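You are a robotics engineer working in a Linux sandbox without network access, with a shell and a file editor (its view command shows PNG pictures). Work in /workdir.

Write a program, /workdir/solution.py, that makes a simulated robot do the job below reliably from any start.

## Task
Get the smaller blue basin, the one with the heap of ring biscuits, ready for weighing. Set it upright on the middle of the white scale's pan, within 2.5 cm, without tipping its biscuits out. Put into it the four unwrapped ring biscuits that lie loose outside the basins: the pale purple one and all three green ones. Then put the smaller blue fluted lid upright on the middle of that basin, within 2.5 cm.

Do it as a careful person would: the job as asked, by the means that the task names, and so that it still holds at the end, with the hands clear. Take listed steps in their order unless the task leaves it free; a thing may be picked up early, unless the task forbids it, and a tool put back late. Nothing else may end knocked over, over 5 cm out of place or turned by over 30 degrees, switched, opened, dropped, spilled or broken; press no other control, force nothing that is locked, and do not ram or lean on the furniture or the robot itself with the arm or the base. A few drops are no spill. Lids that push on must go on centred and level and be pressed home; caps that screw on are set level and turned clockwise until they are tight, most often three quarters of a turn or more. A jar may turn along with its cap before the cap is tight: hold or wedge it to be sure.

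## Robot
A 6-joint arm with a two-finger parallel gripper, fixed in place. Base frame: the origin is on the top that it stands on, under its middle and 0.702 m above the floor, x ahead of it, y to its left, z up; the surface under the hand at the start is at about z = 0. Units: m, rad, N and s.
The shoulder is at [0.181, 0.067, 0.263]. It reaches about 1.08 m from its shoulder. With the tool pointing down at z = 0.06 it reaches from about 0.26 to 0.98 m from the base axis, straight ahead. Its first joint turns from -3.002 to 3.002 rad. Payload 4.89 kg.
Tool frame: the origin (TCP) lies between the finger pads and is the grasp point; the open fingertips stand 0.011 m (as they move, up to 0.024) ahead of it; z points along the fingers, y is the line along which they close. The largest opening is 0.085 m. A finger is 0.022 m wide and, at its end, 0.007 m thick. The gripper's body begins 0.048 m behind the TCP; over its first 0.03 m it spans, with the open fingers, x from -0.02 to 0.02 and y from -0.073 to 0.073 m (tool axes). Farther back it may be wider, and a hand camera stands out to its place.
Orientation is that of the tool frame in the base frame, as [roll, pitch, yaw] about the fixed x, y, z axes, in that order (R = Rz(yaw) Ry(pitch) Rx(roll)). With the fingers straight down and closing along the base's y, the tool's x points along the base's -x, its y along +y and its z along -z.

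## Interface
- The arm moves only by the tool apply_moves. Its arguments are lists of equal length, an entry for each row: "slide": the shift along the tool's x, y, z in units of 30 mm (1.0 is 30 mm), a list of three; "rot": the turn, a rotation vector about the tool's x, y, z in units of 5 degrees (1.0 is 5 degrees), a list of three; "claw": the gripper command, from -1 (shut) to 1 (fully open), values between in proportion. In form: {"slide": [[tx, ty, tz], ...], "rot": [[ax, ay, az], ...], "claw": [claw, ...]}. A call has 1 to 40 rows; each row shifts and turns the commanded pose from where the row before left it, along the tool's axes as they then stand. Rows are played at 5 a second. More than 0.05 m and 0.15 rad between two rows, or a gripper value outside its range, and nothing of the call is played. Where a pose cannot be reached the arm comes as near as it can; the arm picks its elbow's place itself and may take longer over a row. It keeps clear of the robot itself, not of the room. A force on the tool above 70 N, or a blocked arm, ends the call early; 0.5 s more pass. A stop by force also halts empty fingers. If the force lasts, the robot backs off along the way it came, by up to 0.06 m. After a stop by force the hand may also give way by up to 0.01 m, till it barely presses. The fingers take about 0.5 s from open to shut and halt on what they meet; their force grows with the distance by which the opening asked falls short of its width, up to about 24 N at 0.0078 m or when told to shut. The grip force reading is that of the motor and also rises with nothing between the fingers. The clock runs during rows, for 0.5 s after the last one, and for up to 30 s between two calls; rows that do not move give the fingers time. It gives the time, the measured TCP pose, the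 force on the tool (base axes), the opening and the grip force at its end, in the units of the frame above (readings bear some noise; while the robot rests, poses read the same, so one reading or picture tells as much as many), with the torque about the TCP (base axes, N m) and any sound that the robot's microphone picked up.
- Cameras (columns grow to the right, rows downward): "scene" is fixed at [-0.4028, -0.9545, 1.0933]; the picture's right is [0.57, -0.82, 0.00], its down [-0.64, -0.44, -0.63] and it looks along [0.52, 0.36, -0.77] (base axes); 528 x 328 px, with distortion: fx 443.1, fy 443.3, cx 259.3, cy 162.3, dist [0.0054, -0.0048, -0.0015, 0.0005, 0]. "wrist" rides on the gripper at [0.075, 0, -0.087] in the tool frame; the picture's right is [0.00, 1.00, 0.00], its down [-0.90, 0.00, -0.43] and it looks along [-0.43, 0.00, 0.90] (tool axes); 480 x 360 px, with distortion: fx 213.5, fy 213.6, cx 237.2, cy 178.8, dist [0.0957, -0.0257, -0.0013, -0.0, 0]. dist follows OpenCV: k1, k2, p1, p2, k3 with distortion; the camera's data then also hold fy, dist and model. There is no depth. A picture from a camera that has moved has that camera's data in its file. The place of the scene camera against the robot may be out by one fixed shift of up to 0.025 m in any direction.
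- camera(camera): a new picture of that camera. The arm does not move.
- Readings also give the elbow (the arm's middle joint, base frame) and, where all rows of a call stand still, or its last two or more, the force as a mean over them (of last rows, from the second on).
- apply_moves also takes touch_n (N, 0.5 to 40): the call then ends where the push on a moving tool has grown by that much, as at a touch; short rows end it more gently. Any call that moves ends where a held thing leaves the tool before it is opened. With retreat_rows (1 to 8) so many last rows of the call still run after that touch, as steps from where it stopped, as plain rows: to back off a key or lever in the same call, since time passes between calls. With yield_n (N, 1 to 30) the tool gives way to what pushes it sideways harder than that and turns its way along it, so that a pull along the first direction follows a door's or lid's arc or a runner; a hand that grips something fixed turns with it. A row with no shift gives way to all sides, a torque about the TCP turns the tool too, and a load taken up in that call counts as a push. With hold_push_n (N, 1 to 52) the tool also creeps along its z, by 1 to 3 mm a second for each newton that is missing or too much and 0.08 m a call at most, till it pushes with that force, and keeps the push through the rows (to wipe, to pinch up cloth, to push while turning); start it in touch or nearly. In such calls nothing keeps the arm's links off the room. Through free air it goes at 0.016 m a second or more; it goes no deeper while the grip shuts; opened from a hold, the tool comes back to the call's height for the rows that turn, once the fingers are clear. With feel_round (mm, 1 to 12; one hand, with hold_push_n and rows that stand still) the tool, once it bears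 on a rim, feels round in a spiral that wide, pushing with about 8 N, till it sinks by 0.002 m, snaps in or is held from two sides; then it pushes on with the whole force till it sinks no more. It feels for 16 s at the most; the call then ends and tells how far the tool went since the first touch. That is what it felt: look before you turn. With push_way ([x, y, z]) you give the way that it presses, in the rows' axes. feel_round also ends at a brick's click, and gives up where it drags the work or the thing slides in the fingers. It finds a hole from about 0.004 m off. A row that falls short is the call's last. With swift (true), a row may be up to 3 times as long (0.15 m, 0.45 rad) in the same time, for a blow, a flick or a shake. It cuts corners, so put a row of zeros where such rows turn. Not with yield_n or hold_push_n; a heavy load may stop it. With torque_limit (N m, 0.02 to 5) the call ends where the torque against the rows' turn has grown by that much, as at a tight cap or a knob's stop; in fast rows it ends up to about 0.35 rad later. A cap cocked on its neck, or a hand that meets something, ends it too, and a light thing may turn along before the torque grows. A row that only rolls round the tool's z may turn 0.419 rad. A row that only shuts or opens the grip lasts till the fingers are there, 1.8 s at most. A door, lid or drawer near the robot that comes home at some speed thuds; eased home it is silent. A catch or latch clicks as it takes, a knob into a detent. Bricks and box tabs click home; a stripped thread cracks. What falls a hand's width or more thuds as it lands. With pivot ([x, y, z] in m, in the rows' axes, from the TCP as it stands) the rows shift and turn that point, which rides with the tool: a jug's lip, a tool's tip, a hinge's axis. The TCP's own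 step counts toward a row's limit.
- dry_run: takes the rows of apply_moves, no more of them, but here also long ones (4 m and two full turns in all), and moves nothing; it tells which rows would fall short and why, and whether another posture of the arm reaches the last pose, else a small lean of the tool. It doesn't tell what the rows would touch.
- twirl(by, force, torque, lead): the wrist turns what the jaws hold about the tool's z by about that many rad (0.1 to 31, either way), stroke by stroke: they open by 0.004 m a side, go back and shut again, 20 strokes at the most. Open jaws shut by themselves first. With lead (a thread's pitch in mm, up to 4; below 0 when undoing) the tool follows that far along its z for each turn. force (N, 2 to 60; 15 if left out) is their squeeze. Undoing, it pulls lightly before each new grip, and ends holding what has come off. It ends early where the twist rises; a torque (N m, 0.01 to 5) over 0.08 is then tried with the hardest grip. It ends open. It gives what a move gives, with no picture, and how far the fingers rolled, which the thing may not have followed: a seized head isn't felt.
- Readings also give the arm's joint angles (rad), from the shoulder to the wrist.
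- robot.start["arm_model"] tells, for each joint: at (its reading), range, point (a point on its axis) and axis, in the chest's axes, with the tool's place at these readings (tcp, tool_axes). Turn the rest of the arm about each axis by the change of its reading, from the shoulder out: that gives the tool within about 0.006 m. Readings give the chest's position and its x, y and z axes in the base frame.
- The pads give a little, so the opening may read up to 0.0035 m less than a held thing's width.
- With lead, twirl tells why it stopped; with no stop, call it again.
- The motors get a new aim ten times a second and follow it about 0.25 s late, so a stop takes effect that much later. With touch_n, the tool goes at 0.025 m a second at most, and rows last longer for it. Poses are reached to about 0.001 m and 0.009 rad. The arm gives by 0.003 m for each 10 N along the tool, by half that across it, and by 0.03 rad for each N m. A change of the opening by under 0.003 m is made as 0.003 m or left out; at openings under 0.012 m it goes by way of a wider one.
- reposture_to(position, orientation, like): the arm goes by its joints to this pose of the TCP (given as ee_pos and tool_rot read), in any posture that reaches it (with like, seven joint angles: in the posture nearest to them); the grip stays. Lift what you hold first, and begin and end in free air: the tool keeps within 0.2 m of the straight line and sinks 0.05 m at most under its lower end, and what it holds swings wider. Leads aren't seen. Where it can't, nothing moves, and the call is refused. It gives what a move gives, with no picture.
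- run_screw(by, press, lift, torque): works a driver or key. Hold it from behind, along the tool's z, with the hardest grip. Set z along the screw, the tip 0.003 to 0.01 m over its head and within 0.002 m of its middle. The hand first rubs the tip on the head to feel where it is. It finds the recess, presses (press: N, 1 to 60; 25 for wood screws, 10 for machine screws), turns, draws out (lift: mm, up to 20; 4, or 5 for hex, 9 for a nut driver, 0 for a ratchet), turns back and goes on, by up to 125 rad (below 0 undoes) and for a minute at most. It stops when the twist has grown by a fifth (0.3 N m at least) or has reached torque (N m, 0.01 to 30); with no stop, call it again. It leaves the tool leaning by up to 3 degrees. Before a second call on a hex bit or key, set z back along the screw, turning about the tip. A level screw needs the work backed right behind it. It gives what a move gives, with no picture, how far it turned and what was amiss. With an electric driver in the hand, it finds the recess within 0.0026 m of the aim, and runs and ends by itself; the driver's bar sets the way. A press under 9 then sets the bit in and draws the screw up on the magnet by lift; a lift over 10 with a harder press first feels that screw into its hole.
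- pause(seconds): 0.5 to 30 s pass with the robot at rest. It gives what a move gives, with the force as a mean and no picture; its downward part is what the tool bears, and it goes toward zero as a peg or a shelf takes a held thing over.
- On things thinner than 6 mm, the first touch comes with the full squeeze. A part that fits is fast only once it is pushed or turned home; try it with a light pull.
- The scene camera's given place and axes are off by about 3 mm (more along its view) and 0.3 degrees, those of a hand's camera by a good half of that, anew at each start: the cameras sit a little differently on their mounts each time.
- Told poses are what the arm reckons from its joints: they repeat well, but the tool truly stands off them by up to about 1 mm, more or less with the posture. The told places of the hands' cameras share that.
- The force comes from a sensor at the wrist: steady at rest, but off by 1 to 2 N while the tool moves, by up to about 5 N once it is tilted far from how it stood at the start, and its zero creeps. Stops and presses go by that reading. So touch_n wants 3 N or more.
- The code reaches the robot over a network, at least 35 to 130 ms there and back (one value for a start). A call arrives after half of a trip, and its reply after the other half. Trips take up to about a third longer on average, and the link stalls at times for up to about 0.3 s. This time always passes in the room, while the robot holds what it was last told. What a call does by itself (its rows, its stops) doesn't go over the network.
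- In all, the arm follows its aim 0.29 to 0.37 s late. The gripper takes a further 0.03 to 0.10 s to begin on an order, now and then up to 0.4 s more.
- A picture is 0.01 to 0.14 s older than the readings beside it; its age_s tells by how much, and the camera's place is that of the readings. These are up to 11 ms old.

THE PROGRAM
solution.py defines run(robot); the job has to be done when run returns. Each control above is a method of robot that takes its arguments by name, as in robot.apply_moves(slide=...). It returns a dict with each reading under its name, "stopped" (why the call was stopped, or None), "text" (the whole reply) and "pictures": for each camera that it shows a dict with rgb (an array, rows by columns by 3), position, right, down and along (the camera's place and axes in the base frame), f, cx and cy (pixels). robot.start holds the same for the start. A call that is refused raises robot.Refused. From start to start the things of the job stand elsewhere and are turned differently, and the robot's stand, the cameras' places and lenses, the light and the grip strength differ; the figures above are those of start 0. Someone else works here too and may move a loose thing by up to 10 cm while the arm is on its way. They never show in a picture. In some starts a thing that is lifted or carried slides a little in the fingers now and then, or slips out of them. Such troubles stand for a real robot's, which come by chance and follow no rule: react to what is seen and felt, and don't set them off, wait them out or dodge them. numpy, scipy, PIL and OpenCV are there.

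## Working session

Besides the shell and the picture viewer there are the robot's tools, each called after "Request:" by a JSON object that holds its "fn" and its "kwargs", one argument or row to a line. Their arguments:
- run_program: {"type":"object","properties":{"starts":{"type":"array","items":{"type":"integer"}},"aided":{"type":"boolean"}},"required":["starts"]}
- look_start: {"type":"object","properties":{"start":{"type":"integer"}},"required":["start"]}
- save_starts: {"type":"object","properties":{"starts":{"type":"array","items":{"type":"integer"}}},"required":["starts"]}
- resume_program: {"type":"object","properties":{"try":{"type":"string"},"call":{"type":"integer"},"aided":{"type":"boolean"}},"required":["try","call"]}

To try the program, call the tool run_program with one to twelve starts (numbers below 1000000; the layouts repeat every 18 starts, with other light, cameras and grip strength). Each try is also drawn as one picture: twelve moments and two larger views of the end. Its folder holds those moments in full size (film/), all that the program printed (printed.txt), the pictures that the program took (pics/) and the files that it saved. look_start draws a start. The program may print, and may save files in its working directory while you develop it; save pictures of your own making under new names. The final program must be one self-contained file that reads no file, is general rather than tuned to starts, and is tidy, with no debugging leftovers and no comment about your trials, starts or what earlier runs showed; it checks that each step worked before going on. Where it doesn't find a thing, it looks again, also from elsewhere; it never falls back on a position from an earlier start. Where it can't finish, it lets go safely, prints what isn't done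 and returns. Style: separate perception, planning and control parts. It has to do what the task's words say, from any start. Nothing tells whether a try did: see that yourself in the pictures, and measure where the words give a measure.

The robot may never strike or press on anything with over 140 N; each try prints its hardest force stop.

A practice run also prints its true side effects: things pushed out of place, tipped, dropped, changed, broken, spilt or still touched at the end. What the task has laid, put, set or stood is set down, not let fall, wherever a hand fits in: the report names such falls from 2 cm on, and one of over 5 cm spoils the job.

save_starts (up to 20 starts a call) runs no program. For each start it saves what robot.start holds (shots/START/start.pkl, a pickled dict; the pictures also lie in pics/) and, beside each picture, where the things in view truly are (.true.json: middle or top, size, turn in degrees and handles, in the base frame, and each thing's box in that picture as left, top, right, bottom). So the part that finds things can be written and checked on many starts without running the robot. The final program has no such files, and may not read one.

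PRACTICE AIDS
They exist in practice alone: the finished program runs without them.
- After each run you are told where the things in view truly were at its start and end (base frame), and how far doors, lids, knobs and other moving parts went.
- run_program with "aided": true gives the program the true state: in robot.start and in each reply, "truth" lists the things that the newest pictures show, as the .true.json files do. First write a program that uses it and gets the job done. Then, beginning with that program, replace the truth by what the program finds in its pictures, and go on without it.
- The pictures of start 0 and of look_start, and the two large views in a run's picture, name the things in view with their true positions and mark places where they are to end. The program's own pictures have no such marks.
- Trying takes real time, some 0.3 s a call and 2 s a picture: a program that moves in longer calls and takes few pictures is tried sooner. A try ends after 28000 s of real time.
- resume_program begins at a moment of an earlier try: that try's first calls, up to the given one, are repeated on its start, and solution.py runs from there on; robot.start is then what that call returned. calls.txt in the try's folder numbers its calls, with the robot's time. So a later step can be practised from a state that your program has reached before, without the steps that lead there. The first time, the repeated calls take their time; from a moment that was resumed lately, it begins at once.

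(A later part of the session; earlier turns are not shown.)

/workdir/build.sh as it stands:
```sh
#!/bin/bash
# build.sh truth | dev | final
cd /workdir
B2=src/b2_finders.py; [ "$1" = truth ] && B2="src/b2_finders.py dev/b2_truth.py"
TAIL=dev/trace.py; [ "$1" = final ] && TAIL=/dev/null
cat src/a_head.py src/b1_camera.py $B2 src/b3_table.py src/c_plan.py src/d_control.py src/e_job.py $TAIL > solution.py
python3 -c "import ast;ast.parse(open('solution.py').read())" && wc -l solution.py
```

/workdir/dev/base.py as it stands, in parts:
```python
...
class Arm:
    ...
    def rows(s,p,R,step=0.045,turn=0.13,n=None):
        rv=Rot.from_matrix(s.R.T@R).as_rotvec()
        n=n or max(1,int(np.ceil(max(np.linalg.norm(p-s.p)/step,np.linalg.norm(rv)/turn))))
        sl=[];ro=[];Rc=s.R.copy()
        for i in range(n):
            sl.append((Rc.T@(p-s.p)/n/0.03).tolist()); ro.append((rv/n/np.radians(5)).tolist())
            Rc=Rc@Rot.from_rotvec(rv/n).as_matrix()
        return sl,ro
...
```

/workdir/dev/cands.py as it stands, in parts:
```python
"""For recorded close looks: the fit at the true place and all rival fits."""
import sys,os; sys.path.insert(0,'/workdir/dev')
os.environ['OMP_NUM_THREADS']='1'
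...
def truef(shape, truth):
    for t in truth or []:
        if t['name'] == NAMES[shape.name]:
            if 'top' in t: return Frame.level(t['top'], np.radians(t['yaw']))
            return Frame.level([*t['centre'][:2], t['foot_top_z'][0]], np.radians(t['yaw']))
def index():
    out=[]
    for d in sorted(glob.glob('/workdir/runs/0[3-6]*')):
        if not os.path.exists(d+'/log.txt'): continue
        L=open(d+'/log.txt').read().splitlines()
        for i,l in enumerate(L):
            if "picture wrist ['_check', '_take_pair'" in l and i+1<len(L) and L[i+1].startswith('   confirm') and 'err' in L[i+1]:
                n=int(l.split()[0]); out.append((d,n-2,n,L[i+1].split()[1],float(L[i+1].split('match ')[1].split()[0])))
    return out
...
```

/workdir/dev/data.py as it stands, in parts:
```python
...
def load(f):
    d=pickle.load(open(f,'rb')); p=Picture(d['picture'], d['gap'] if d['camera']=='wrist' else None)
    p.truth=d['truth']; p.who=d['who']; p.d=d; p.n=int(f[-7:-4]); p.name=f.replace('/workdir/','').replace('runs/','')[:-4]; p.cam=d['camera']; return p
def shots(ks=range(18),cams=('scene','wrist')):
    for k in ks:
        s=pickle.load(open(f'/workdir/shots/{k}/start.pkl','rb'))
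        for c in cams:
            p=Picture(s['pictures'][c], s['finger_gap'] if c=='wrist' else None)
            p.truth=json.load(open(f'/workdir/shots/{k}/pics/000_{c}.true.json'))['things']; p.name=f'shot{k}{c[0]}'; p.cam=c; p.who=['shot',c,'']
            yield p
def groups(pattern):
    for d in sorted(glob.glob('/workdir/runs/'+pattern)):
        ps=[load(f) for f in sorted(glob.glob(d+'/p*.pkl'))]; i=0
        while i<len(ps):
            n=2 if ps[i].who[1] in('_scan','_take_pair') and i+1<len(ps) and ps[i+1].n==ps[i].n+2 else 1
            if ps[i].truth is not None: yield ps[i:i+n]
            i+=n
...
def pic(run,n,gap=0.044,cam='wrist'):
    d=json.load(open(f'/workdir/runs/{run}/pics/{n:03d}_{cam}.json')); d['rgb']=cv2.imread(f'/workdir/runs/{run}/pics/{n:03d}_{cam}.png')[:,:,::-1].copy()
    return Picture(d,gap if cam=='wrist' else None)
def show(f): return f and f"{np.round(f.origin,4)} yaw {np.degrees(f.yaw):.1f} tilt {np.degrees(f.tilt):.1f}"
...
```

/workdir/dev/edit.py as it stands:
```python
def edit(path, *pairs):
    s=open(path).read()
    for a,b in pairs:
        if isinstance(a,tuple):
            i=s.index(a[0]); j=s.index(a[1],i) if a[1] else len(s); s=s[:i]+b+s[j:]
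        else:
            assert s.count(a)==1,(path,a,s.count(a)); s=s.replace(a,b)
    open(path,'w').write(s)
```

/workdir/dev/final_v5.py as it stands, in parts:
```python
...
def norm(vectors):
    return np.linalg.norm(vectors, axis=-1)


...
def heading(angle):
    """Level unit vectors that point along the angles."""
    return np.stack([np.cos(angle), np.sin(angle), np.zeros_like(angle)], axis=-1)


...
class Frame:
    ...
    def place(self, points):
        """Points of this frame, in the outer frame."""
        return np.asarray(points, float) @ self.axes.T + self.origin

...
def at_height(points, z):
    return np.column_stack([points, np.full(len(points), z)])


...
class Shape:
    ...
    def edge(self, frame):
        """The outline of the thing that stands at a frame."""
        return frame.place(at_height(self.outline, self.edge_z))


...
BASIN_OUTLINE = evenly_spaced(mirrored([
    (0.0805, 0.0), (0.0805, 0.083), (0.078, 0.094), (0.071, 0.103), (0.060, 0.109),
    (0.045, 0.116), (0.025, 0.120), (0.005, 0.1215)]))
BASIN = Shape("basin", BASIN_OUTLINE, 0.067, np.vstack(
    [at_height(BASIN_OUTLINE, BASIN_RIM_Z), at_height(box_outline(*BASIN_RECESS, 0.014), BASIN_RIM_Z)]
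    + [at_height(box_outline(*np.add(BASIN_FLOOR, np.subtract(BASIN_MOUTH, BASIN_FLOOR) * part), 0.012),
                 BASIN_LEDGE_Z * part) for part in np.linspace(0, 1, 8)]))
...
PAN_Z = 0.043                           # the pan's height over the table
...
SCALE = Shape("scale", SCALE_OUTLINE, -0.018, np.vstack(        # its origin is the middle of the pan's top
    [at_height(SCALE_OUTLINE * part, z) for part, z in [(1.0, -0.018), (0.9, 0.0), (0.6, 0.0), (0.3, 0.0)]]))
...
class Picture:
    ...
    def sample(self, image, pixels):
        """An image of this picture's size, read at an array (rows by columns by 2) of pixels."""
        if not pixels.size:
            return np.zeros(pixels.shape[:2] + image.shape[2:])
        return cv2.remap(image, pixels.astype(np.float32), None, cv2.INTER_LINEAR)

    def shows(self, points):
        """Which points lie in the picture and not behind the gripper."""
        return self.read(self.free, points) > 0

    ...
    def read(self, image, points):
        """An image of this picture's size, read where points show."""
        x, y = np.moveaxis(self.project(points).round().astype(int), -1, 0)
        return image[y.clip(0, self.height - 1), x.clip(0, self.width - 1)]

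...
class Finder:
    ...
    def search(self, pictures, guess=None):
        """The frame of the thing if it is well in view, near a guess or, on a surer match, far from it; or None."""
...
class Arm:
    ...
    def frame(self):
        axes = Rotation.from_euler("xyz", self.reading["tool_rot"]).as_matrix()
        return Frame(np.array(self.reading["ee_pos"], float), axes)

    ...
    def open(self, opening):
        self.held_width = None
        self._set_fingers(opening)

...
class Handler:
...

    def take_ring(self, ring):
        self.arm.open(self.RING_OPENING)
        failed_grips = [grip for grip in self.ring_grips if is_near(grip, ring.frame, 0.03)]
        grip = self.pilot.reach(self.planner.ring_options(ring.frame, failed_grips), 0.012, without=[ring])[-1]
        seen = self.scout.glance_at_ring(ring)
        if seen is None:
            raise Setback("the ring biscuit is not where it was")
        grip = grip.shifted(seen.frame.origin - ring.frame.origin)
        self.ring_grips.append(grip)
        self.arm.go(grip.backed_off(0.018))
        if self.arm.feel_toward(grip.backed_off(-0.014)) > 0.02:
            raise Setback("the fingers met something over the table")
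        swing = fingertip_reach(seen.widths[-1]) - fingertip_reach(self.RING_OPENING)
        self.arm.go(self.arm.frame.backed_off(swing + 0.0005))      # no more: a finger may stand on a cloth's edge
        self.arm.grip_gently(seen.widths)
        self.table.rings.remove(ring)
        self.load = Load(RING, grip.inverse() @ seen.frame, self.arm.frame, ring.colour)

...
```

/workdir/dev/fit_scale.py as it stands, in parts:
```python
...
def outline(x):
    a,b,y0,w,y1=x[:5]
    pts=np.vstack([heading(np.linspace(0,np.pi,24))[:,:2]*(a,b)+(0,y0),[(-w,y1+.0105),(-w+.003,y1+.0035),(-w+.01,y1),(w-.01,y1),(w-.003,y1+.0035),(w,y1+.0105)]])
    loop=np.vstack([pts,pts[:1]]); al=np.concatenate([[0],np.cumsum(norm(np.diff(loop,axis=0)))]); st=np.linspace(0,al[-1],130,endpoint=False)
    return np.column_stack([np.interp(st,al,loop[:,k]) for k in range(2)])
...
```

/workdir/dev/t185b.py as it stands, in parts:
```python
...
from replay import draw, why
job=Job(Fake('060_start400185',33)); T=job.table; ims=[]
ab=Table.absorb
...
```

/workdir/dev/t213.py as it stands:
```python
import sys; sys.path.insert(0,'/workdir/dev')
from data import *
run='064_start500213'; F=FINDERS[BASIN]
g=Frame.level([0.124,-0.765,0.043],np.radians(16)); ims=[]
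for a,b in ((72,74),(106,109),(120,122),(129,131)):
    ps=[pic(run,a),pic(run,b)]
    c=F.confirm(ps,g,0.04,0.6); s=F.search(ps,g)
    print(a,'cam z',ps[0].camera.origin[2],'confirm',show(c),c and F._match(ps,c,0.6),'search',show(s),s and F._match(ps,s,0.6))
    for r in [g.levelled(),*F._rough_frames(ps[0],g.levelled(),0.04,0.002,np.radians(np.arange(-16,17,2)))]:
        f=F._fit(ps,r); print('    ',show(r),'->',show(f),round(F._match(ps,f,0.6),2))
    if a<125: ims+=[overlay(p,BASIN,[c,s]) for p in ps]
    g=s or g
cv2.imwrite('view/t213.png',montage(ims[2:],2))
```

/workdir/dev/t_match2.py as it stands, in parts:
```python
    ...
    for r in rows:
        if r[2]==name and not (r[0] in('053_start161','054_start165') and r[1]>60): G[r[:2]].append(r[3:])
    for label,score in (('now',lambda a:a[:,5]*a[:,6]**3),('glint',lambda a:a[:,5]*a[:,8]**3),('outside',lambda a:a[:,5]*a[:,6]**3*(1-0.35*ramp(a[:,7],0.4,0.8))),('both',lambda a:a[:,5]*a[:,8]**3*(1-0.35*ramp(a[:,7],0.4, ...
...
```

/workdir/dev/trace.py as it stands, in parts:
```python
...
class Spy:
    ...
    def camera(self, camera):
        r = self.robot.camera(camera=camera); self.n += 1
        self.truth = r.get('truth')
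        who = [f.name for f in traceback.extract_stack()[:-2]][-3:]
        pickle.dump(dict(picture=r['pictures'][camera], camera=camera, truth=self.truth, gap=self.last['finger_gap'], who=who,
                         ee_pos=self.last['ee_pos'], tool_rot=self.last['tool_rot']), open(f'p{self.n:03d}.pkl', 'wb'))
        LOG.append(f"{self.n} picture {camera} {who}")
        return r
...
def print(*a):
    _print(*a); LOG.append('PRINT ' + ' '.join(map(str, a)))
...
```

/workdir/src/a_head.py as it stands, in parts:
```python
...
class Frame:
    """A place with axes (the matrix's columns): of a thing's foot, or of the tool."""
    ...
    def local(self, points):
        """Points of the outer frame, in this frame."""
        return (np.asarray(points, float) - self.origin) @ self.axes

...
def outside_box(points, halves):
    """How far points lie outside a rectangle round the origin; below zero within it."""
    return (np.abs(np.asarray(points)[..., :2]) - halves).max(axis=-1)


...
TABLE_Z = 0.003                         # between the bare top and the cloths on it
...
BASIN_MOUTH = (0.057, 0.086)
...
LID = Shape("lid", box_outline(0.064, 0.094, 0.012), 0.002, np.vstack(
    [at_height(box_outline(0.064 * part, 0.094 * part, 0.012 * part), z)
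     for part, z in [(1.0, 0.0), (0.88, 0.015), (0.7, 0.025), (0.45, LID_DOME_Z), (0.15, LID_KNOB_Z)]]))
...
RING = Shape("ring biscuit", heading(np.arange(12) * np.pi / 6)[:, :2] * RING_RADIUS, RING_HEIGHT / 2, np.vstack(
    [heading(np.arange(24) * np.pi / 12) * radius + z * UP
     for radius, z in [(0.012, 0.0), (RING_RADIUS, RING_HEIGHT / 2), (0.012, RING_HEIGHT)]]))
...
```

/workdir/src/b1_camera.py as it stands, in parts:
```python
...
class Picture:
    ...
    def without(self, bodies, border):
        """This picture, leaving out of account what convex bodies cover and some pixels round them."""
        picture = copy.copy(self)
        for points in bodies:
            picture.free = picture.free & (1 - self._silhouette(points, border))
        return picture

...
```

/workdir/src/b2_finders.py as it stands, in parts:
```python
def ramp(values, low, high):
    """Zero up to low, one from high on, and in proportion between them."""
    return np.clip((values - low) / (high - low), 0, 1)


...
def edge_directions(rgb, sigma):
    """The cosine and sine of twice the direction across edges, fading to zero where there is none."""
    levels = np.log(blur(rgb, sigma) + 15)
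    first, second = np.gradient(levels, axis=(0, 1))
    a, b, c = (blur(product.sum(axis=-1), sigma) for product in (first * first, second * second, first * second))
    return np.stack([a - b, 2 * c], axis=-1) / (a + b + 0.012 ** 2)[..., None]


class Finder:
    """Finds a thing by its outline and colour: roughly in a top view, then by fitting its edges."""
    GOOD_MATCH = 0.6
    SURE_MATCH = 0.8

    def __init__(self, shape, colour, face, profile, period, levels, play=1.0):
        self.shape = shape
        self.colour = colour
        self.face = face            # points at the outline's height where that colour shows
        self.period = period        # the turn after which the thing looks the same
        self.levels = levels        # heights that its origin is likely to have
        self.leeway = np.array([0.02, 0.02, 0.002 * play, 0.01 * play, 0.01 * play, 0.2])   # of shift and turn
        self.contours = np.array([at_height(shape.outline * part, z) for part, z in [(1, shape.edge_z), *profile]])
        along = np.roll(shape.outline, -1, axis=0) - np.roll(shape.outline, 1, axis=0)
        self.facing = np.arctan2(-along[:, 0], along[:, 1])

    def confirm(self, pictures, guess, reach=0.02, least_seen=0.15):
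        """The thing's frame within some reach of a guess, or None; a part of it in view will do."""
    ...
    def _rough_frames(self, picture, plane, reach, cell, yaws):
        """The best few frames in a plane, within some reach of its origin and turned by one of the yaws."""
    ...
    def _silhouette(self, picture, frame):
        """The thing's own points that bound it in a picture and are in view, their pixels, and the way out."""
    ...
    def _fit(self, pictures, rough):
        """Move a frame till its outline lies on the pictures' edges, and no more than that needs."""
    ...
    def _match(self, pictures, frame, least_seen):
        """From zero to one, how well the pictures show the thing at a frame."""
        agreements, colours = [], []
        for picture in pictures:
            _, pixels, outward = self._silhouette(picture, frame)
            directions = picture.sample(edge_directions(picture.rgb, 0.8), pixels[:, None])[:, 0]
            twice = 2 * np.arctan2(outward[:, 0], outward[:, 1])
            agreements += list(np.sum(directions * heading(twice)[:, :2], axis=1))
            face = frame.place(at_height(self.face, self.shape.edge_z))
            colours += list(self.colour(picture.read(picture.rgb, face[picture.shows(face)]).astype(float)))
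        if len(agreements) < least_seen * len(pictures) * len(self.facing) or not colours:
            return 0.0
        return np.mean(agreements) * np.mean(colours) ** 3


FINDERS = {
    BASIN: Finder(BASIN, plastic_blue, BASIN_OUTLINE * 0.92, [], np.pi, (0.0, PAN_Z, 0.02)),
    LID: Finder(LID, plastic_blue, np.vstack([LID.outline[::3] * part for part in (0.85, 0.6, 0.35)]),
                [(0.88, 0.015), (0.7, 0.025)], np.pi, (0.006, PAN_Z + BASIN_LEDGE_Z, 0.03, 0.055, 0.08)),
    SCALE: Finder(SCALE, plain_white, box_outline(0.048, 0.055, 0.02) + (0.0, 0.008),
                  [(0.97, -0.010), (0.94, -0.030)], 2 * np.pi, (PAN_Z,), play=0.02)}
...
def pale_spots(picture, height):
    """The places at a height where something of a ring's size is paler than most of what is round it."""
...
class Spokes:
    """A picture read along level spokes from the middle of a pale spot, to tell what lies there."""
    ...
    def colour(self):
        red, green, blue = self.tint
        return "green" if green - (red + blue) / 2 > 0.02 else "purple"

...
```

```bash
cd /workdir && python3 - <<'EOF'
import sys; sys.path.insert(0,'/workdir/dev')
from edit import edit
edit('src/b2_finders.py',
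('''    SURE_MATCH = 0.8

    def __init__(self, shape, colour, face, profile, period, levels, play=1.0):
''','''    SURE_MATCH = 0.8
    MOST_GLINT = 0.1        # the share of the face that may be white with gloss

    def __init__(self, shape, colour, face, profile, period, levels, play=1.0, surround=np.zeros((0, 2))):
'''),
('''        self.period = period ''','''        self.surround = surround    # and where it mostly doesn't, unless inner edges are taken for the outline
        self.period = period '''),
(('''        agreements, colours = [], []''','''FINDERS = {'''),'''        agreements = []
        for picture in pictures:
            _, pixels, outward = self._silhouette(picture, frame)
            directions = picture.sample(edge_directions(picture.rgb, 0.8), pixels[:, None])[:, 0]
            twice = 2 * np.arctan2(outward[:, 0], outward[:, 1])
            agreements += list(np.sum(directions * heading(twice)[:, :2], axis=1))
        face, surround = (self._colours(pictures, frame, points) for points in (self.face, self.surround))
        if len(agreements) < least_seen * len(pictures) * len(self.facing) or not len(face):
            return 0.0
        glint = np.mean((1 - self.colour(face)) * ramp(face.min(axis=1), 190, 220))
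        share = np.mean(self.colour(face)) + min(glint, self.MOST_GLINT)
        overflow = np.sum(self.colour(surround)) / (len(surround) + 1)
        return np.mean(agreements) * share ** 3 * (1 - 0.35 * ramp(overflow, 0.4, 0.8))

    def _colours(self, pictures, frame, flat_points):
        """The colours in which the pictures show points at the height of the outline."""
        points = frame.place(at_height(flat_points, self.shape.edge_z))
        return np.vstack([picture.read(picture.rgb, points[picture.shows(points)]) for picture in pictures]) * 1.0


'''),
('''[], np.pi, (0.0, PAN_Z, 0.02)),''','''[], np.pi, (0.0, PAN_Z, 0.02),
                  surround=BASIN_OUTLINE * 1.07),'''))
EOF
./build.sh dev; cat > dev/t_match3.py <<'EOF'
import sys,os; sys.path.insert(0,'/workdir/dev')
from cands import *
import final_v5 as old
part=int(sys.argv[1]); rows=[]
dirs=[d for d in sorted(glob.glob('/workdir/runs/0[4-6]*')) if os.path.exists(d+'/log.txt') and not d.split('/')[-1] in('053_start161','054_start165','060_start400185')]
def gs():
    for d in dirs[part::2]:
        yield from groups(os.path.basename(d))
    for p in shots(range(part,18,2),('scene',)): p.who=['scene','','']; yield [p]
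for g in gs():
    t=truef(BASIN,g[-1].truth)
    if not t: continue
    kind='scene' if g[0].cam=='scene' else g[0].who[0]
    if kind in('take_ring',) : continue
    if len(g)==2 and g[0].shows(BASIN.edge(t)).mean()<0.8: continue
    if kind=='_take' and norm((g[0].camera.origin-t.origin)[:2])>0.16: continue
    F=FINDERS[BASIN]; f=F._fit(g,t)
    ls=0.15 if len(g)==1 and kind!='scene' else 0.6
    rows.append((kind,g[0].name,old.FINDERS[old.BASIN]._match(g,f,ls),F._match(g,f,ls)))
pickle.dump(rows,open(f'/tmp/m{part}.pkl','wb'))
EOF
time (python3 dev/t_match3.py 0 & python3 dev/t_match3.py 1; wait); python3 - <<'EOF'
import pickle,numpy as np
R=pickle.load(open('/tmp/m0.pkl','rb'))+pickle.load(open('/tmp/m1.pkl','rb'))
for k in sorted({r[0] for r in R}):
    a=[r for r in R if r[0]==k and r[2]>0]; 
    if not a: continue
    o=np.array([r[2] for r in a]); n=np.array([r[3] for r in a]); q=[0,5,25,50,95]
    print(k,len(a),'old',np.percentile(o,q).round(2),'new',np.percentile(n,q).round(2),[(a[i][1],round(o[i],2),round(n[i],2)) for i in np.argsort(n-o)[:3]])
EOF
```

```text
1812 solution.py
_check 246 old [0.74 0.81 0.87 0.9  0.93] new [0.84 0.89 0.91 0.92 0.95] [('042_start76/p095', np.float64(0.92), np.float64(0.92)), ('042_start76/p123', np.float64(0.92), np.float64(0.92)), ('042_start76/p187', np.float64(0.93), np.float64(0.93))]
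_overview 74 old [0.52 0.9  0.94 0.96 0.97] new [0.74 0.91 0.94 0.96 0.97] [('042_start72/p021', np.float64(0.96), np.float64(0.96)), ('042_start76/p011', np.float64(0.95), np.float64(0.95)), ('042_start76/p021', np.float64(0.96), np.float64(0.96))]
_take 4 old [0.77 0.8  0.91 0.95 0.95] new [0.71 0.75 0.89 0.95 0.95] [('053_start159/p067', np.float64(0.77), np.float64(0.71)), ('062_start12/p224', np.float64(0.95), np.float64(0.95)), ('062_start400223/p221', np.float64(0.95), np.float64(0.95))]
lay_ring_in_basin 139 old [0.58 0.74 0.85 0.9  0.95] new [0.58 0.74 0.89 0.93 0.96] [('052_start154/p110', np.float64(0.68), np.float64(0.59)), ('058_start154/p115', np.float64(0.9), np.float64(0.85)), ('042_start72/p087', np.float64(0.94), np.float64(0.89))]
put_lid_on_basin 74 old [0.71 0.78 0.89 0.9  0.94] new [0.6  0.77 0.89 0.9  0.94] [('055_start163/p217', np.float64(0.96), np.float64(0.64)), ('058_start300025/p188', np.float64(0.92), np.float64(0.6)), ('056_start71/p204', np.float64(0.92), np.float64(0.86))]
scene 64 old [0.11 0.35 0.85 0.95 0.96] new [0.11 0.34 0.81 0.95 0.96] [('053_start159/p080', np.float64(0.9), np.float64(0.72)), ('051_start120/p001', np.float64(0.71), np.float64(0.56)), ('056_start35/p001', np.float64(0.66), np.float64(0.56))]
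set_basin_on_scale 35 old [0.35 0.64 0.71 0.81 0.94] new [0.27 0.47 0.52 0.58 0.94] [('042_start81/p053', np.float64(0.93), np.float64(0.66)), ('063_start5/p052', np.float64(0.84), np.float64(0.58)), ('058_start134/p057', np.float64(0.92), np.float64(0.66))]
real	0m32.241s
user	0m44.820s
sys	0m15.975s
```

```bash
cd /workdir && python3 - <<'EOF'
import sys; sys.path.insert(0,'/workdir/dev')
from edit import edit
edit('src/b2_finders.py',
(('''        face, surround = (self._colours(''','''    def _colours('''),'''        face = self._colours(pictures, frame, self.face)
        if len(agreements) < least_seen * len(pictures) * len(self.facing) or not len(face):
            return 0.0
        glint = np.mean((1 - self.colour(face)) * ramp(face.min(axis=1), 190, 220))
        share = np.mean(self.colour(face)) + min(glint, self.MOST_GLINT)
        beside = [picture.without([frame.place(self.shape.shell)], 0) for picture in pictures]
        overflow = self.colour(self._colours(beside, frame, self.surround)).sum() / len(pictures) / len(self.facing)
        return np.mean(agreements) * share ** 3 * (1 - 0.35 * ramp(overflow, 0.35, 0.7))

'''))
edit('dev/t_match3.py',
('''    if kind=='_take' and norm((g[0].camera.origin-t.origin)[:2])>0.16: continue
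''','''    if kind=='set_basin_on_scale': continue
    if kind=='_take' and g[0].d['gap']>0.044: continue
    if kind=='put_lid_on_basin':
        l=truef(LID,g[0].truth)
        if not l or norm((l.origin-t.origin)[:2])>0.05: continue
        g=[g[0].without([l.place(LID.shell)],5)]
'''))
EOF
./build.sh dev; (python3 dev/t_match3.py 0 & python3 dev/t_match3.py 1; wait); cat > dev/t_match4.py <<'EOF'
import pickle,numpy as np
R=pickle.load(open('/tmp/m0.pkl','rb'))+pickle.load(open('/tmp/m1.pkl','rb'))
for k in sorted({r[0] for r in R}):
    a=[r for r in R if r[0]==k and r[2]>0]; 
    if not a: continue
    o=np.array([r[2] for r in a]); n=np.array([r[3] for r in a]); q=[0,5,25,50,95]
    print(k,len(a),'old',np.percentile(o,q).round(2),'new',np.percentile(n,q).round(2),[(a[i][1],float(round(o[i],2)),float(round(n[i],2))) for i in np.argsort(n-o)[:2]],'lowest',[(a[i][1],float(round(n[i],2))) for i in np.argsort(n)[:3]])
EOF
python3 dev/t_match4.py; cat > dev/t_match5.py <<'EOF'
import sys,os; sys.path.insert(0,'/workdir/dev')
from cands import *
data=pickle.load(open('dev/cands0.pkl','rb'))+pickle.load(open('dev/cands1.pkl','rb'))
out={'basin':[],'lid':[]}
for d,a,b,name,t,fs in data:
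    if os.path.basename(d) in('053_start161','054_start165') and a>60: continue
    shape={'basin':BASIN,'lid':LID}[name]; F=FINDERS[shape]; ps=[load(f'{d}/p{n:03d}.pkl') for n in (a,b)]; t=Frame(*t)
    good,bad,level=[],[0],[0]
    for f in fs:
        f=Frame(*f); e=norm((f.origin-t.origin)[:2]); z=abs(f.origin[2]-t.origin[2])
        if e<0.008 and z<0.016: good.append(F._match(ps,f,0.6))
        elif z>0.025: level.append(F._match(ps,f,0.6))
        elif e>0.012: bad.append(F._match(ps,f,0.6))
    if good: out[name].append((max(good),max(bad),max(level),os.path.basename(d),a))
for name,r in out.items():
    a=np.array([x[:3] for x in r]); q=[0,5,50,95,100]
    print(name,len(a),'true',np.percentile(a[:,0],q).round(2),'shifted',np.percentile(a[:,1],q).round(2),'wrong level',np.percentile(a[:,2],q).round(2),'margin',np.percentile(a[:,0]-a[:,1:].max(1),q).round(2))
    for i in np.argsort(a[:,0]-a[:,1:].max(1))[:4]: print('   ',r[i][3:],a[i].round(2))
EOF
python3 dev/t_match5.py; python3 dev/t213.py | grep -v '^   '
```

```text
1813 solution.py
_check 246 old [0.74 0.81 0.87 0.9  0.93] new [0.84 0.89 0.91 0.92 0.95] [('042_start76/p095', 0.92, 0.92), ('042_start76/p123', 0.92, 0.92)] lowest [('055_start162/p055', 0.84), ('053_start159/p169', 0.88), ('053_start157/p214', 0.88)]
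_overview 74 old [0.52 0.9  0.94 0.96 0.97] new [0.74 0.91 0.94 0.96 0.97] [('042_start72/p021', 0.96, 0.96), ('042_start76/p011', 0.95, 0.95)] lowest [('058_start165/p031', 0.74), ('062_start12/p011', 0.84), ('042_start78/p016', 0.89)]
_take 46 old [0.67 0.86 0.95 0.96 0.97] new [0.66 0.84 0.95 0.96 0.97] [('053_start159/p089', 0.87, 0.84), ('053_start157/p067', 0.86, 0.84)] lowest [('052_start154/p064', 0.66), ('053_start159/p067', 0.77), ('053_start157/p067', 0.84)]
lay_ring_in_basin 139 old [0.58 0.74 0.85 0.9  0.95] new [0.58 0.74 0.9  0.93 0.96] [('042_start72/p087', 0.94, 0.94), ('042_start72/p150', 0.96, 0.96)] lowest [('056_start125/p173', 0.58), ('052_start154/p140', 0.58), ('062_start400223/p082', 0.66)]
put_lid_on_basin 40 old [0.76 0.93 0.95 0.95 0.97] new [0.89 0.94 0.95 0.95 0.97] [('042_start72/p210', 0.96, 0.96), ('042_start76/p208', 0.95, 0.95)] lowest [('055_start163/p222', 0.89), ('056_start35/p202', 0.93), ('052_start152/p207', 0.94)]
scene 64 old [0.11 0.35 0.85 0.95 0.96] new [0.11 0.33 0.81 0.95 0.96] [('052_start152/p001', 0.89, 0.78), ('shot14s', 0.89, 0.83)] lowest [('shot1s', 0.11), ('shot17s', 0.12), ('063_start400185/p001', 0.3)]
basin 110 true [0.51 0.89 0.93 0.95 0.95] shifted [0.   0.   0.48 0.75 0.87] wrong level [0.   0.   0.49 0.52 0.6 ] margin [-0.07  0.14  0.42  0.9   0.95]
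    ('053_start159', 61) [0.51 0.57 0.  ]
    ('053_start159', 83) [0.94 0.87 0.  ]
    ('055_start161', 41) [0.94 0.86 0.  ]
    ('054_start161', 41) [0.94 0.85 0.  ]
lid 71 true [0.89 0.92 0.94 0.96 0.97] shifted [0.   0.   0.   0.76 0.8 ] wrong level [0.04 0.07 0.6  0.69 0.71] margin [0.15 0.18 0.34 0.87 0.9 ]
    ('051_start180170', 213) [0.94 0.79 0.63]
    ('062_start400185', 272) [0.93 0.78 0.61]
    ('063_start5', 212) [0.96 0.8  0.69]
    ('051_start116', 262) [0.95 0.77 0.62]
72 cam z 0.3202 confirm [ 0.1224 -0.771   0.0468] yaw 16.3 tilt 0.0 0.8885287941849889 search [ 0.1224 -0.771   0.0468] yaw 16.3 tilt 0.0 0.8885287941849889
106 cam z 0.3178 confirm [ 0.123  -0.7732  0.0477] yaw 16.4 tilt 0.0 0.9268836271153102 search [ 0.123  -0.7732  0.0477] yaw 16.4 tilt 0.0 0.9268836271153102
120 cam z 0.2671 confirm None None search None None
129 cam z 0.2705 confirm None None search None None
```

```bash
cd /workdir && cat > dev/t_match6.py <<'EOF'
import sys,os; sys.path.insert(0,'/workdir/dev')
from cands import *
import final_v5 as old
part=int(sys.argv[1])
ps=list(shots(range(18),('scene',)))+[load(f) for f in sorted(glob.glob('/workdir/runs/0[4-6]*/p001.pkl'))[::2]]
for p in ps[part::2]:
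    if not p.truth: continue
    for sh,osh in ((SCALE,old.SCALE),(BASIN,old.BASIN),(LID,old.LID)):
        f=FINDERS[sh].search([p]); t=truef(sh,p.truth)
        bad=lambda f: (f is None) or (t is None) or norm(f.origin-t.origin)>0.04
        if bad(f):
            o=old.FINDERS[osh].search([p])
            print(p.name,sh.name,'new',show(f),f and round(FINDERS[sh]._match([p],f,.6),2),'| old',show(o),'| true',show(t))
data=pickle.load(open(f'dev/cands{part}.pkl','rb')); r=[]
for d,a,b,name,t,fs in [x for x in data if x[3]=='basin'][::4]:
    g=[load(f'{d}/p{n:03d}.pkl') for n in (a,b)]; l=truef(LID,g[1].truth); t=Frame(*t)
    if l and norm((l.origin-t.origin)[:2])<0.05: continue
    F=FINDERS[LID]; fits=[F._fit(g,Frame.level([*t.origin[:2],z],t.yaw)) for z in F.levels]
    r.append((max(F._match(g,f,.6) for f in fits),max(old.FINDERS[old.LID]._match(g,f,.6) for f in fits)))
print('false lid on open basin new/old',np.round(r,2).T)
EOF
time (python3 dev/t_match6.py 0 > /tmp/a.txt & python3 dev/t_match6.py 1 > /tmp/b.txt; wait); cat /tmp/a.txt /tmp/b.txt; for k in lay_ring_in_basin put_lid_on_basin "'_take'"; do cat runs/0[4-6]*/log.txt | grep -A1 "picture wrist.*$k" | grep confirm | awk -v k=$k '{n=$2; m="None"; for(i=1;i<=NF;i++) if($i=="match") m=$(i+1); print k,n,m}' | sort | awk '{c[$1" "$2]++; if(c[$1" "$2]<=8) s[$1" "$2]=s[$1" "$2]" "$3; if($3=="None") z[$1" "$2]++} END{for(k in c) print k,c[k],"None:",z[k],s[k]}'; done
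```

```text
false lid on open basin new/old [[0.24 0.24 0.26 0.24 0.36 0.45 0.36 0.32 0.43 0.51 0.29 0.45 0.24 0.43
  0.39 0.58]
 [0.23 0.24 0.25 0.23 0.25 0.36 0.26 0.32 0.41 0.46 0.28 0.41 0.23 0.41
  0.39 0.45]]
058_start300025/p001 scale new [ 0.1428 -0.8886  0.043 ] yaw -165.1 tilt 0.0 0.73 | old [ 0.1428 -0.8886  0.043 ] yaw -165.1 tilt 0.0 | true [ 0.124 -0.836  0.043] yaw 16.0 tilt 0.0
false lid on open basin new/old [[0.27 0.24 0.24 0.24 0.32 0.37 0.37 0.28 0.3  0.4  0.43 0.38 0.29 0.38
  0.26 0.2 ]
 [0.27 0.23 0.24 0.24 0.22 0.27 0.37 0.24 0.3  0.4  0.4  0.37 0.28 0.38
  0.26 0.2 ]]
lay_ring_in_basin basin 139 None:   0.77 0.79 0.79 0.79 0.80 0.81 0.82 0.82
put_lid_on_basin lid 37 None:   0.74 0.78 0.81 0.81 0.81 0.82 0.82 0.82
put_lid_on_basin basin 37 None:   0.74 0.79 0.94 0.94 0.94 0.94 0.94 0.94
'_take' lid 37 None:   0.89 0.89 0.90 0.90 0.91 0.91 0.91 0.91
'_take' basin 73 None: 26  0.71 0.76 0.91 0.93 0.93 0.93 0.94 0.94
real	2m58.078s
user	5m40.980s
sys	0m2.362s
```

```bash
cd /workdir && python3 - <<'EOF'
import sys; sys.path.insert(0,'/workdir/dev')
from edit import edit
edit('src/b2_finders.py',
('''    MOST_GLINT = 0.1        # the share of the face that may be white with gloss
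''',''),
('''levels, play=1.0, surround=np.zeros((0, 2))):''','''levels, play=1.0, surround=np.zeros((0, 2)), gloss=0.0):'''),
('''        self.period = period ''','''        self.gloss = gloss          # the share of the face that may be white with gloss
        self.period = period '''),
('min(glint, self.MOST_GLINT)','min(glint, self.gloss)'),
('surround=BASIN_OUTLINE * 1.07),','surround=BASIN_OUTLINE * 1.07, gloss=0.1),'))
EOF
./build.sh dev; cat > dev/t_scale.py <<'EOF'
import sys,os; sys.path.insert(0,'/workdir/dev')
from cands import *
part=int(sys.argv[1]); F=FINDERS[SCALE]; out=[]
I=[i for i in index() if i[3]=='scale']
G=[[load(f'{d}/p{n:03d}.pkl') for n in (a,b)] for d,a,b,_,_ in I]
# the unaided runs: the first pair is the look at the scale
known={k:truef(SCALE,next(shots([k],('scene',))).truth) for k in range(18)}
for d in sorted(glob.glob('/workdir/runs/0[4-6]*')):
    if os.path.exists(d+'/log.txt'): continue
    ns=sorted(int(os.path.basename(f)[:3]) for f in glob.glob(d+'/pics/*_wrist.png'))[1:3]
    if len(ns)<2: continue
    g=[pic(os.path.basename(d),n,0.085) for n in ns]
    for p in g: p.name=os.path.basename(d); p.truth=None
    g[1].known=known[int(d.split('start')[1])%18]; G.append(g)
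for g in G[part::2]:
    t=truef(SCALE,g[1].truth) or getattr(g[1],'known',None)
    if not t: continue
    f=F.confirm(g,t,0.04,0.6); flip=t@Frame.level([0,-0.031,0],np.pi)
    fits=[F._fit(g,r) for r in [flip,*F._rough_frames(g[0],flip,0.04,0.002,np.radians(np.arange(-16,17,2)))]]
    out.append((g[0].name,F._match(g,f,.6) if f else 0,max(F._match(g,x,.6) for x in fits),norm((f.origin-t.origin)[:2]) if f else 1))
pickle.dump(out,open(f'/tmp/s{part}.pkl','wb'))
EOF
time (python3 dev/t_scale.py 0 & python3 dev/t_scale.py 1; wait); python3 - <<'EOF'
import pickle,numpy as np
R=pickle.load(open('/tmp/s0.pkl','rb'))+pickle.load(open('/tmp/s1.pkl','rb')); a=np.array([r[1:] for r in R]); q=[0,5,50,95,100]
print(len(a),'true',np.percentile(a[:,0],q).round(2),'flipped',np.percentile(a[:,1],q).round(2),'err',np.percentile(a[:,2],q).round(4))
for i in np.argsort(a[:,0]-a[:,1])[:5]: print(R[i][0],a[i].round(3))
EOF
```

```text
1813 solution.py
100 true [0.   0.97 0.98 0.98 0.98] flipped [0.   0.65 0.68 0.71 0.72] err [3.0e-04 7.0e-04 2.3e-03 4.3e-03 1.0e+00]
046_start101 [0. 0. 1.]
045_start846008 [0. 0. 1.]
048_start180170 [0. 0. 1.]
057_start300044 [0. 0. 1.]
057_start300025 [0.982 0.719 0.002]
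real	0m54.624s
user	1m37.496s
sys	0m9.195s
```

```bash
cd /workdir && cat > dev/t_ringm.py <<'EOF'
import sys,os; sys.path.insert(0,'/workdir/dev')
from cands import *
part=int(sys.argv[1]); out=[]
L={}
for k in range(18):
    T=next(shots([k],('scene',))).truth
    L[k]=(truef(BASIN,T),truef(SCALE,T),[t for t in T if t['name']=='ring biscuit'])
import re
for d in sorted(glob.glob('/workdir/runs/0[4-6]*'))[part::2]:
    run=os.path.basename(d); k=int(d.split('start')[1])%18; basin,scale,rings=L[k]
    if not basin or not scale: continue
    loose=[np.array(t['centre']) for t in rings if outside_box(basin.local(t['centre']),BASIN_MOUTH)>0 and t['centre'][2]<0.02]
    for f in sorted(glob.glob(d+'/pics/*_wrist.json')):
        j=json.load(open(f)); z=j['position'][2]
        if not 0.26<z<0.29: continue
        p=pic(run,int(os.path.basename(f)[:3]),0.056)
        for spot in pale_spots(p,TABLE_Z+RING.edge_z):
            s=Spokes(p,spot); near=[c for c in loose if norm((c-s.middle)[:2])<0.012]
            off=norm((s.middle-p.camera.origin)[:2])
            if off>0.06 and near: continue
            if outside_box(basin.local(s.middle),BASIN.halves+0.03)<0 and not near or outside_box(scale.local(s.middle),BASIN.halves+0.04)<0 and not near: continue
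            if near or s.is_ring:
                r,g,b=s.tint
                out.append((run,os.path.basename(f)[:3],(1 if near[0][2]>0.0075 else 2) if near else 0,s.is_ring,s.doubt,g-(r+b)/2,s.radius,s.hole,np.ptp(s.tint),off,*s.middle[:2]))
pickle.dump(out,open(f'/tmp/r{part}.pkl','wb'))
EOF
time (python3 dev/t_ringm.py 0 & python3 dev/t_ringm.py 1; wait); python3 - <<'EOF'
import pickle,numpy as np
R=pickle.load(open('/tmp/r0.pkl','rb'))+pickle.load(open('/tmp/r1.pkl','rb')); a=np.array([r[2:] for r in R],float); q=[0,1,5,50,95,99,100]
for k,name in ((1,'green'),(2,'purple'),(0,'other')):
    m=a[:,0]==k; print(name,m.sum(),'is_ring',a[m,1].mean().round(3))
    for c,n in ((2,'doubt'),(3,'green'),(4,'radius'),(5,'hole'),(6,'tint')): print('   ',n,np.percentile(a[m,c],q).round(4))
m=np.flatnonzero(a[:,0]==0)
for i in m[np.argsort(a[m,2])[:10]]: print(R[i][:2],a[i,2:].round(3).tolist())
m=np.flatnonzero(a[:,0]>0)
for i in m[np.argsort(-a[m,2])[:6]]: print(R[i][:2],a[i].round(3).tolist())
for i in m[a[m,1]==0][:10]: print('not ring',R[i][:2],a[i].round(3).tolist())
EOF
```

```text
green 487 is_ring 1.0
    doubt [-2.5906 -2.4839 -2.2581 -0.6844 -0.1208  0.184   0.4779]
    green [0.096  0.1204 0.1407 0.169  0.1911 0.1984 0.2063]
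    radius [0.0175 0.0176 0.0177 0.0183 0.0191 0.0192 0.0193]
    hole [1.8564 1.9298 2.0088 2.1844 2.3531 2.4363 2.4899]
    tint [0.1119 0.1325 0.1551 0.1991 0.2503 0.2724 0.2941]
purple 181 is_ring 1.0
    doubt [-0.9339 -0.8823 -0.8145 -0.3877  0.1221  0.3022  0.454 ]
    green [-0.0941 -0.0923 -0.0852 -0.0652 -0.0452 -0.0376 -0.034 ]
    radius [0.0161 0.0162 0.0162 0.0165 0.0167 0.0168 0.0169]
    hole [1.2388 1.4192 1.5827 2.0825 2.2984 2.3682 2.3865]
    tint [0.0537 0.0538 0.0608 0.0868 0.1245 0.1502 0.2041]
other 879 is_ring 1.0
    doubt [-1.636  -0.9428 -0.4726  2.1372  2.855   3.3673  4.0462]
    green [-0.2214 -0.2127 -0.1938 -0.063   0.1247  0.1509  0.1757]
    radius [0.014  0.0143 0.0161 0.0191 0.0209 0.0215 0.0216]
    hole [0.2503 0.2551 0.279  0.9045 2.1319 2.2378 2.2901]
    tint [0.0025 0.0126 0.0326 0.1787 0.3532 0.383  0.3997]
('053_start157', '117') [-1.636, 0.086, 0.019, 2.254, 0.115, 0.025, 0.129, -0.531]
('053_start157', '119') [-1.58, 0.086, 0.019, 2.29, 0.112, 0.061, 0.128, -0.531]
('054_start165', '121') [-1.059, -0.007, 0.019, 2.238, 0.039, 0.08, 0.309, -0.675]
('054_start165', '175') [-1.03, -0.007, 0.019, 2.234, 0.034, 0.082, 0.31, -0.675]
('054_start165', '210') [-1.025, -0.006, 0.019, 2.224, 0.037, 0.079, 0.31, -0.675]
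('054_start165', '157') [-1.005, -0.006, 0.019, 2.259, 0.038, 0.08, 0.309, -0.675]
('054_start165', '103') [-0.969, -0.008, 0.019, 2.228, 0.034, 0.085, 0.31, -0.674]
('054_start165', '251') [-0.962, -0.008, 0.019, 2.115, 0.033, 0.081, 0.31, -0.676]
('054_start165', '286') [-0.946, -0.009, 0.019, 2.184, 0.03, 0.081, 0.31, -0.675]
('054_start165', '114') [-0.942, -0.007, 0.019, 2.127, 0.027, 0.08, 0.309, -0.675]
('044_start360022', '154') [1.0, 1.0, 0.478, 0.171, 0.018, 2.011, 0.248, 0.022, 0.739, -0.642]
('057_start300063', '194') [2.0, 1.0, 0.454, -0.066, 0.016, 1.634, 0.121, 0.021, 0.486, -0.571]
('059_start400242', '190') [2.0, 1.0, 0.306, -0.067, 0.017, 2.013, 0.092, 0.02, 0.572, -0.368]
('052_start156', '190') [2.0, 1.0, 0.301, -0.059, 0.016, 2.166, 0.085, 0.023, 0.572, -0.364]
('042_start85', '121') [2.0, 1.0, 0.258, -0.078, 0.017, 1.239, 0.084, 0.019, 0.442, -0.517]
('047_start180094', '153') [1.0, 1.0, 0.243, 0.177, 0.018, 2.09, 0.253, 0.022, 0.738, -0.641]
real	8m25.724s
user	14m55.533s
sys	0m16.975s
```

```bash
cd /workdir && python3 - <<'EOF'
import pickle,numpy as np,collections
R=pickle.load(open('/tmp/r0.pkl','rb'))+pickle.load(open('/tmp/r1.pkl','rb'))
O=[r for r in R if r[2]==0 and r[4]<1.35]
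c=collections.defaultdict(list)
for r in O: c[(r[0],round(r[-2],1),round(r[-1],1))].append(round(float(r[4]),2))
for k,v in sorted(c.items()): print(k[0],float(k[1]),float(k[2]),len(v),min(v))
EOF
./build.sh final; awk 'length>120' solution.py | wc -l; cp solution.py dev/final_v6.py; sed -n '/^class Finder/,/def confirm/p;/def _match/,/^@dataclass/p' solution.py
```

```text
044_start459995 0.6 -0.7 2 1.04
044_start563640 0.7 -0.7 1 1.33
044_start563640 0.8 -0.8 1 1.26
044_start727279 0.4 -0.7 1 0.94
052_start154 0.5 -0.7 1 1.26
053_start157 0.1 -0.5 2 -1.64
053_start159 0.1 -0.6 5 -0.01
053_start159 0.2 -0.5 2 0.42
053_start159 0.5 -0.6 1 1.11
054_start165 0.3 -0.7 85 -1.06
057_start300025 -0.1 -0.9 1 1.2
057_start300044 0.6 -0.7 1 1.12
057_start300101 0.6 -0.7 3 1.07
058_start154 0.5 -0.7 1 1.16
058_start165 0.6 -0.7 1 1.24
058_start165 0.8 -0.8 1 1.28
058_start300025 -0.1 -0.9 1 1.25
064_start500213 -0.1 -1.2 2 1.25
064_start500213 0.5 -1.1 3 1.27
1753 solution.py
0
class Finder:
    """Finds a thing by its outline and colour: roughly in a top view, then by fitting its edges."""
    GOOD_MATCH = 0.6
    SURE_MATCH = 0.8

    def __init__(self, shape, colour, face, profile, period, levels, play=1.0, surround=np.zeros((0, 2)), gloss=0.0):
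        self.shape = shape
        self.colour = colour
        self.face = face            # points at the outline's height where that colour shows
        self.surround = surround    # and where it mostly doesn't, unless inner edges are taken for the outline
        self.gloss = gloss          # the share of the face that may be white with gloss
        self.period = period        # the turn after which the thing looks the same
        self.levels = levels        # heights that its origin is likely to have
        self.leeway = np.array([0.02, 0.02, 0.002 * play, 0.01 * play, 0.01 * play, 0.2])   # of shift and turn
        self.contours = np.array([at_height(shape.outline * part, z) for part, z in [(1, shape.edge_z), *profile]])
        along = np.roll(shape.outline, -1, axis=0) - np.roll(shape.outline, 1, axis=0)
        self.facing = np.arctan2(-along[:, 0], along[:, 1])

    def confirm(self, pictures, guess, reach=0.02, least_seen=0.15):
    def _match(self, pictures, frame, least_seen):
        """From zero to one, how well the pictures show the thing at a frame."""
        agreements = []
        for picture in pictures:
            _, pixels, outward = self._silhouette(picture, frame)
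            directions = picture.sample(edge_directions(picture.rgb, 0.8), pixels[:, None])[:, 0]
            twice = 2 * np.arctan2(outward[:, 0], outward[:, 1])
            agreements += list(np.sum(directions * heading(twice)[:, :2], axis=1))
        face = self._colours(pictures, frame, self.face)
        if len(agreements) < least_seen * len(pictures) * len(self.facing) or not len(face):
            return 0.0
        glint = np.mean((1 - self.colour(face)) * ramp(face.min(axis=1), 190, 220))
        share = np.mean(self.colour(face)) + min(glint, self.gloss)
        beside = [picture.without([frame.place(self.shape.shell)], 0) for picture in pictures]
        overflow = self.colour(self._colours(beside, frame, self.surround)).sum() / len(pictures) / len(self.facing)
        return np.mean(agreements) * share ** 3 * (1 - 0.35 * ramp(overflow, 0.35, 0.7))

    def _colours(self, pictures, frame, flat_points):
        """The colours in which the pictures show points at the height of the outline."""
        points = frame.place(at_height(flat_points, self.shape.edge_z))
        return np.vstack([picture.read(picture.rgb, points[picture.shows(points)]) for picture in pictures]) * 1.0


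FINDERS = {
    BASIN: Finder(BASIN, plastic_blue, BASIN_OUTLINE * 0.92, [], np.pi, (0.0, PAN_Z, 0.02),
                  surround=BASIN_OUTLINE * 1.07, gloss=0.1),
    LID: Finder(LID, plastic_blue, np.vstack([LID.outline[::3] * part for part in (0.85, 0.6, 0.35)]),
                [(0.88, 0.015), (0.7, 0.025)], np.pi, (0.006, PAN_Z + BASIN_LEDGE_Z, 0.03, 0.055, 0.08)),
    SCALE: Finder(SCALE, plain_white, box_outline(0.048, 0.055, 0.02) + (0.0, 0.008),
                  [(0.97, -0.010), (0.94, -0.030)], 2 * np.pi, (PAN_Z,), play=0.02)}


@dataclass(eq=False)
```

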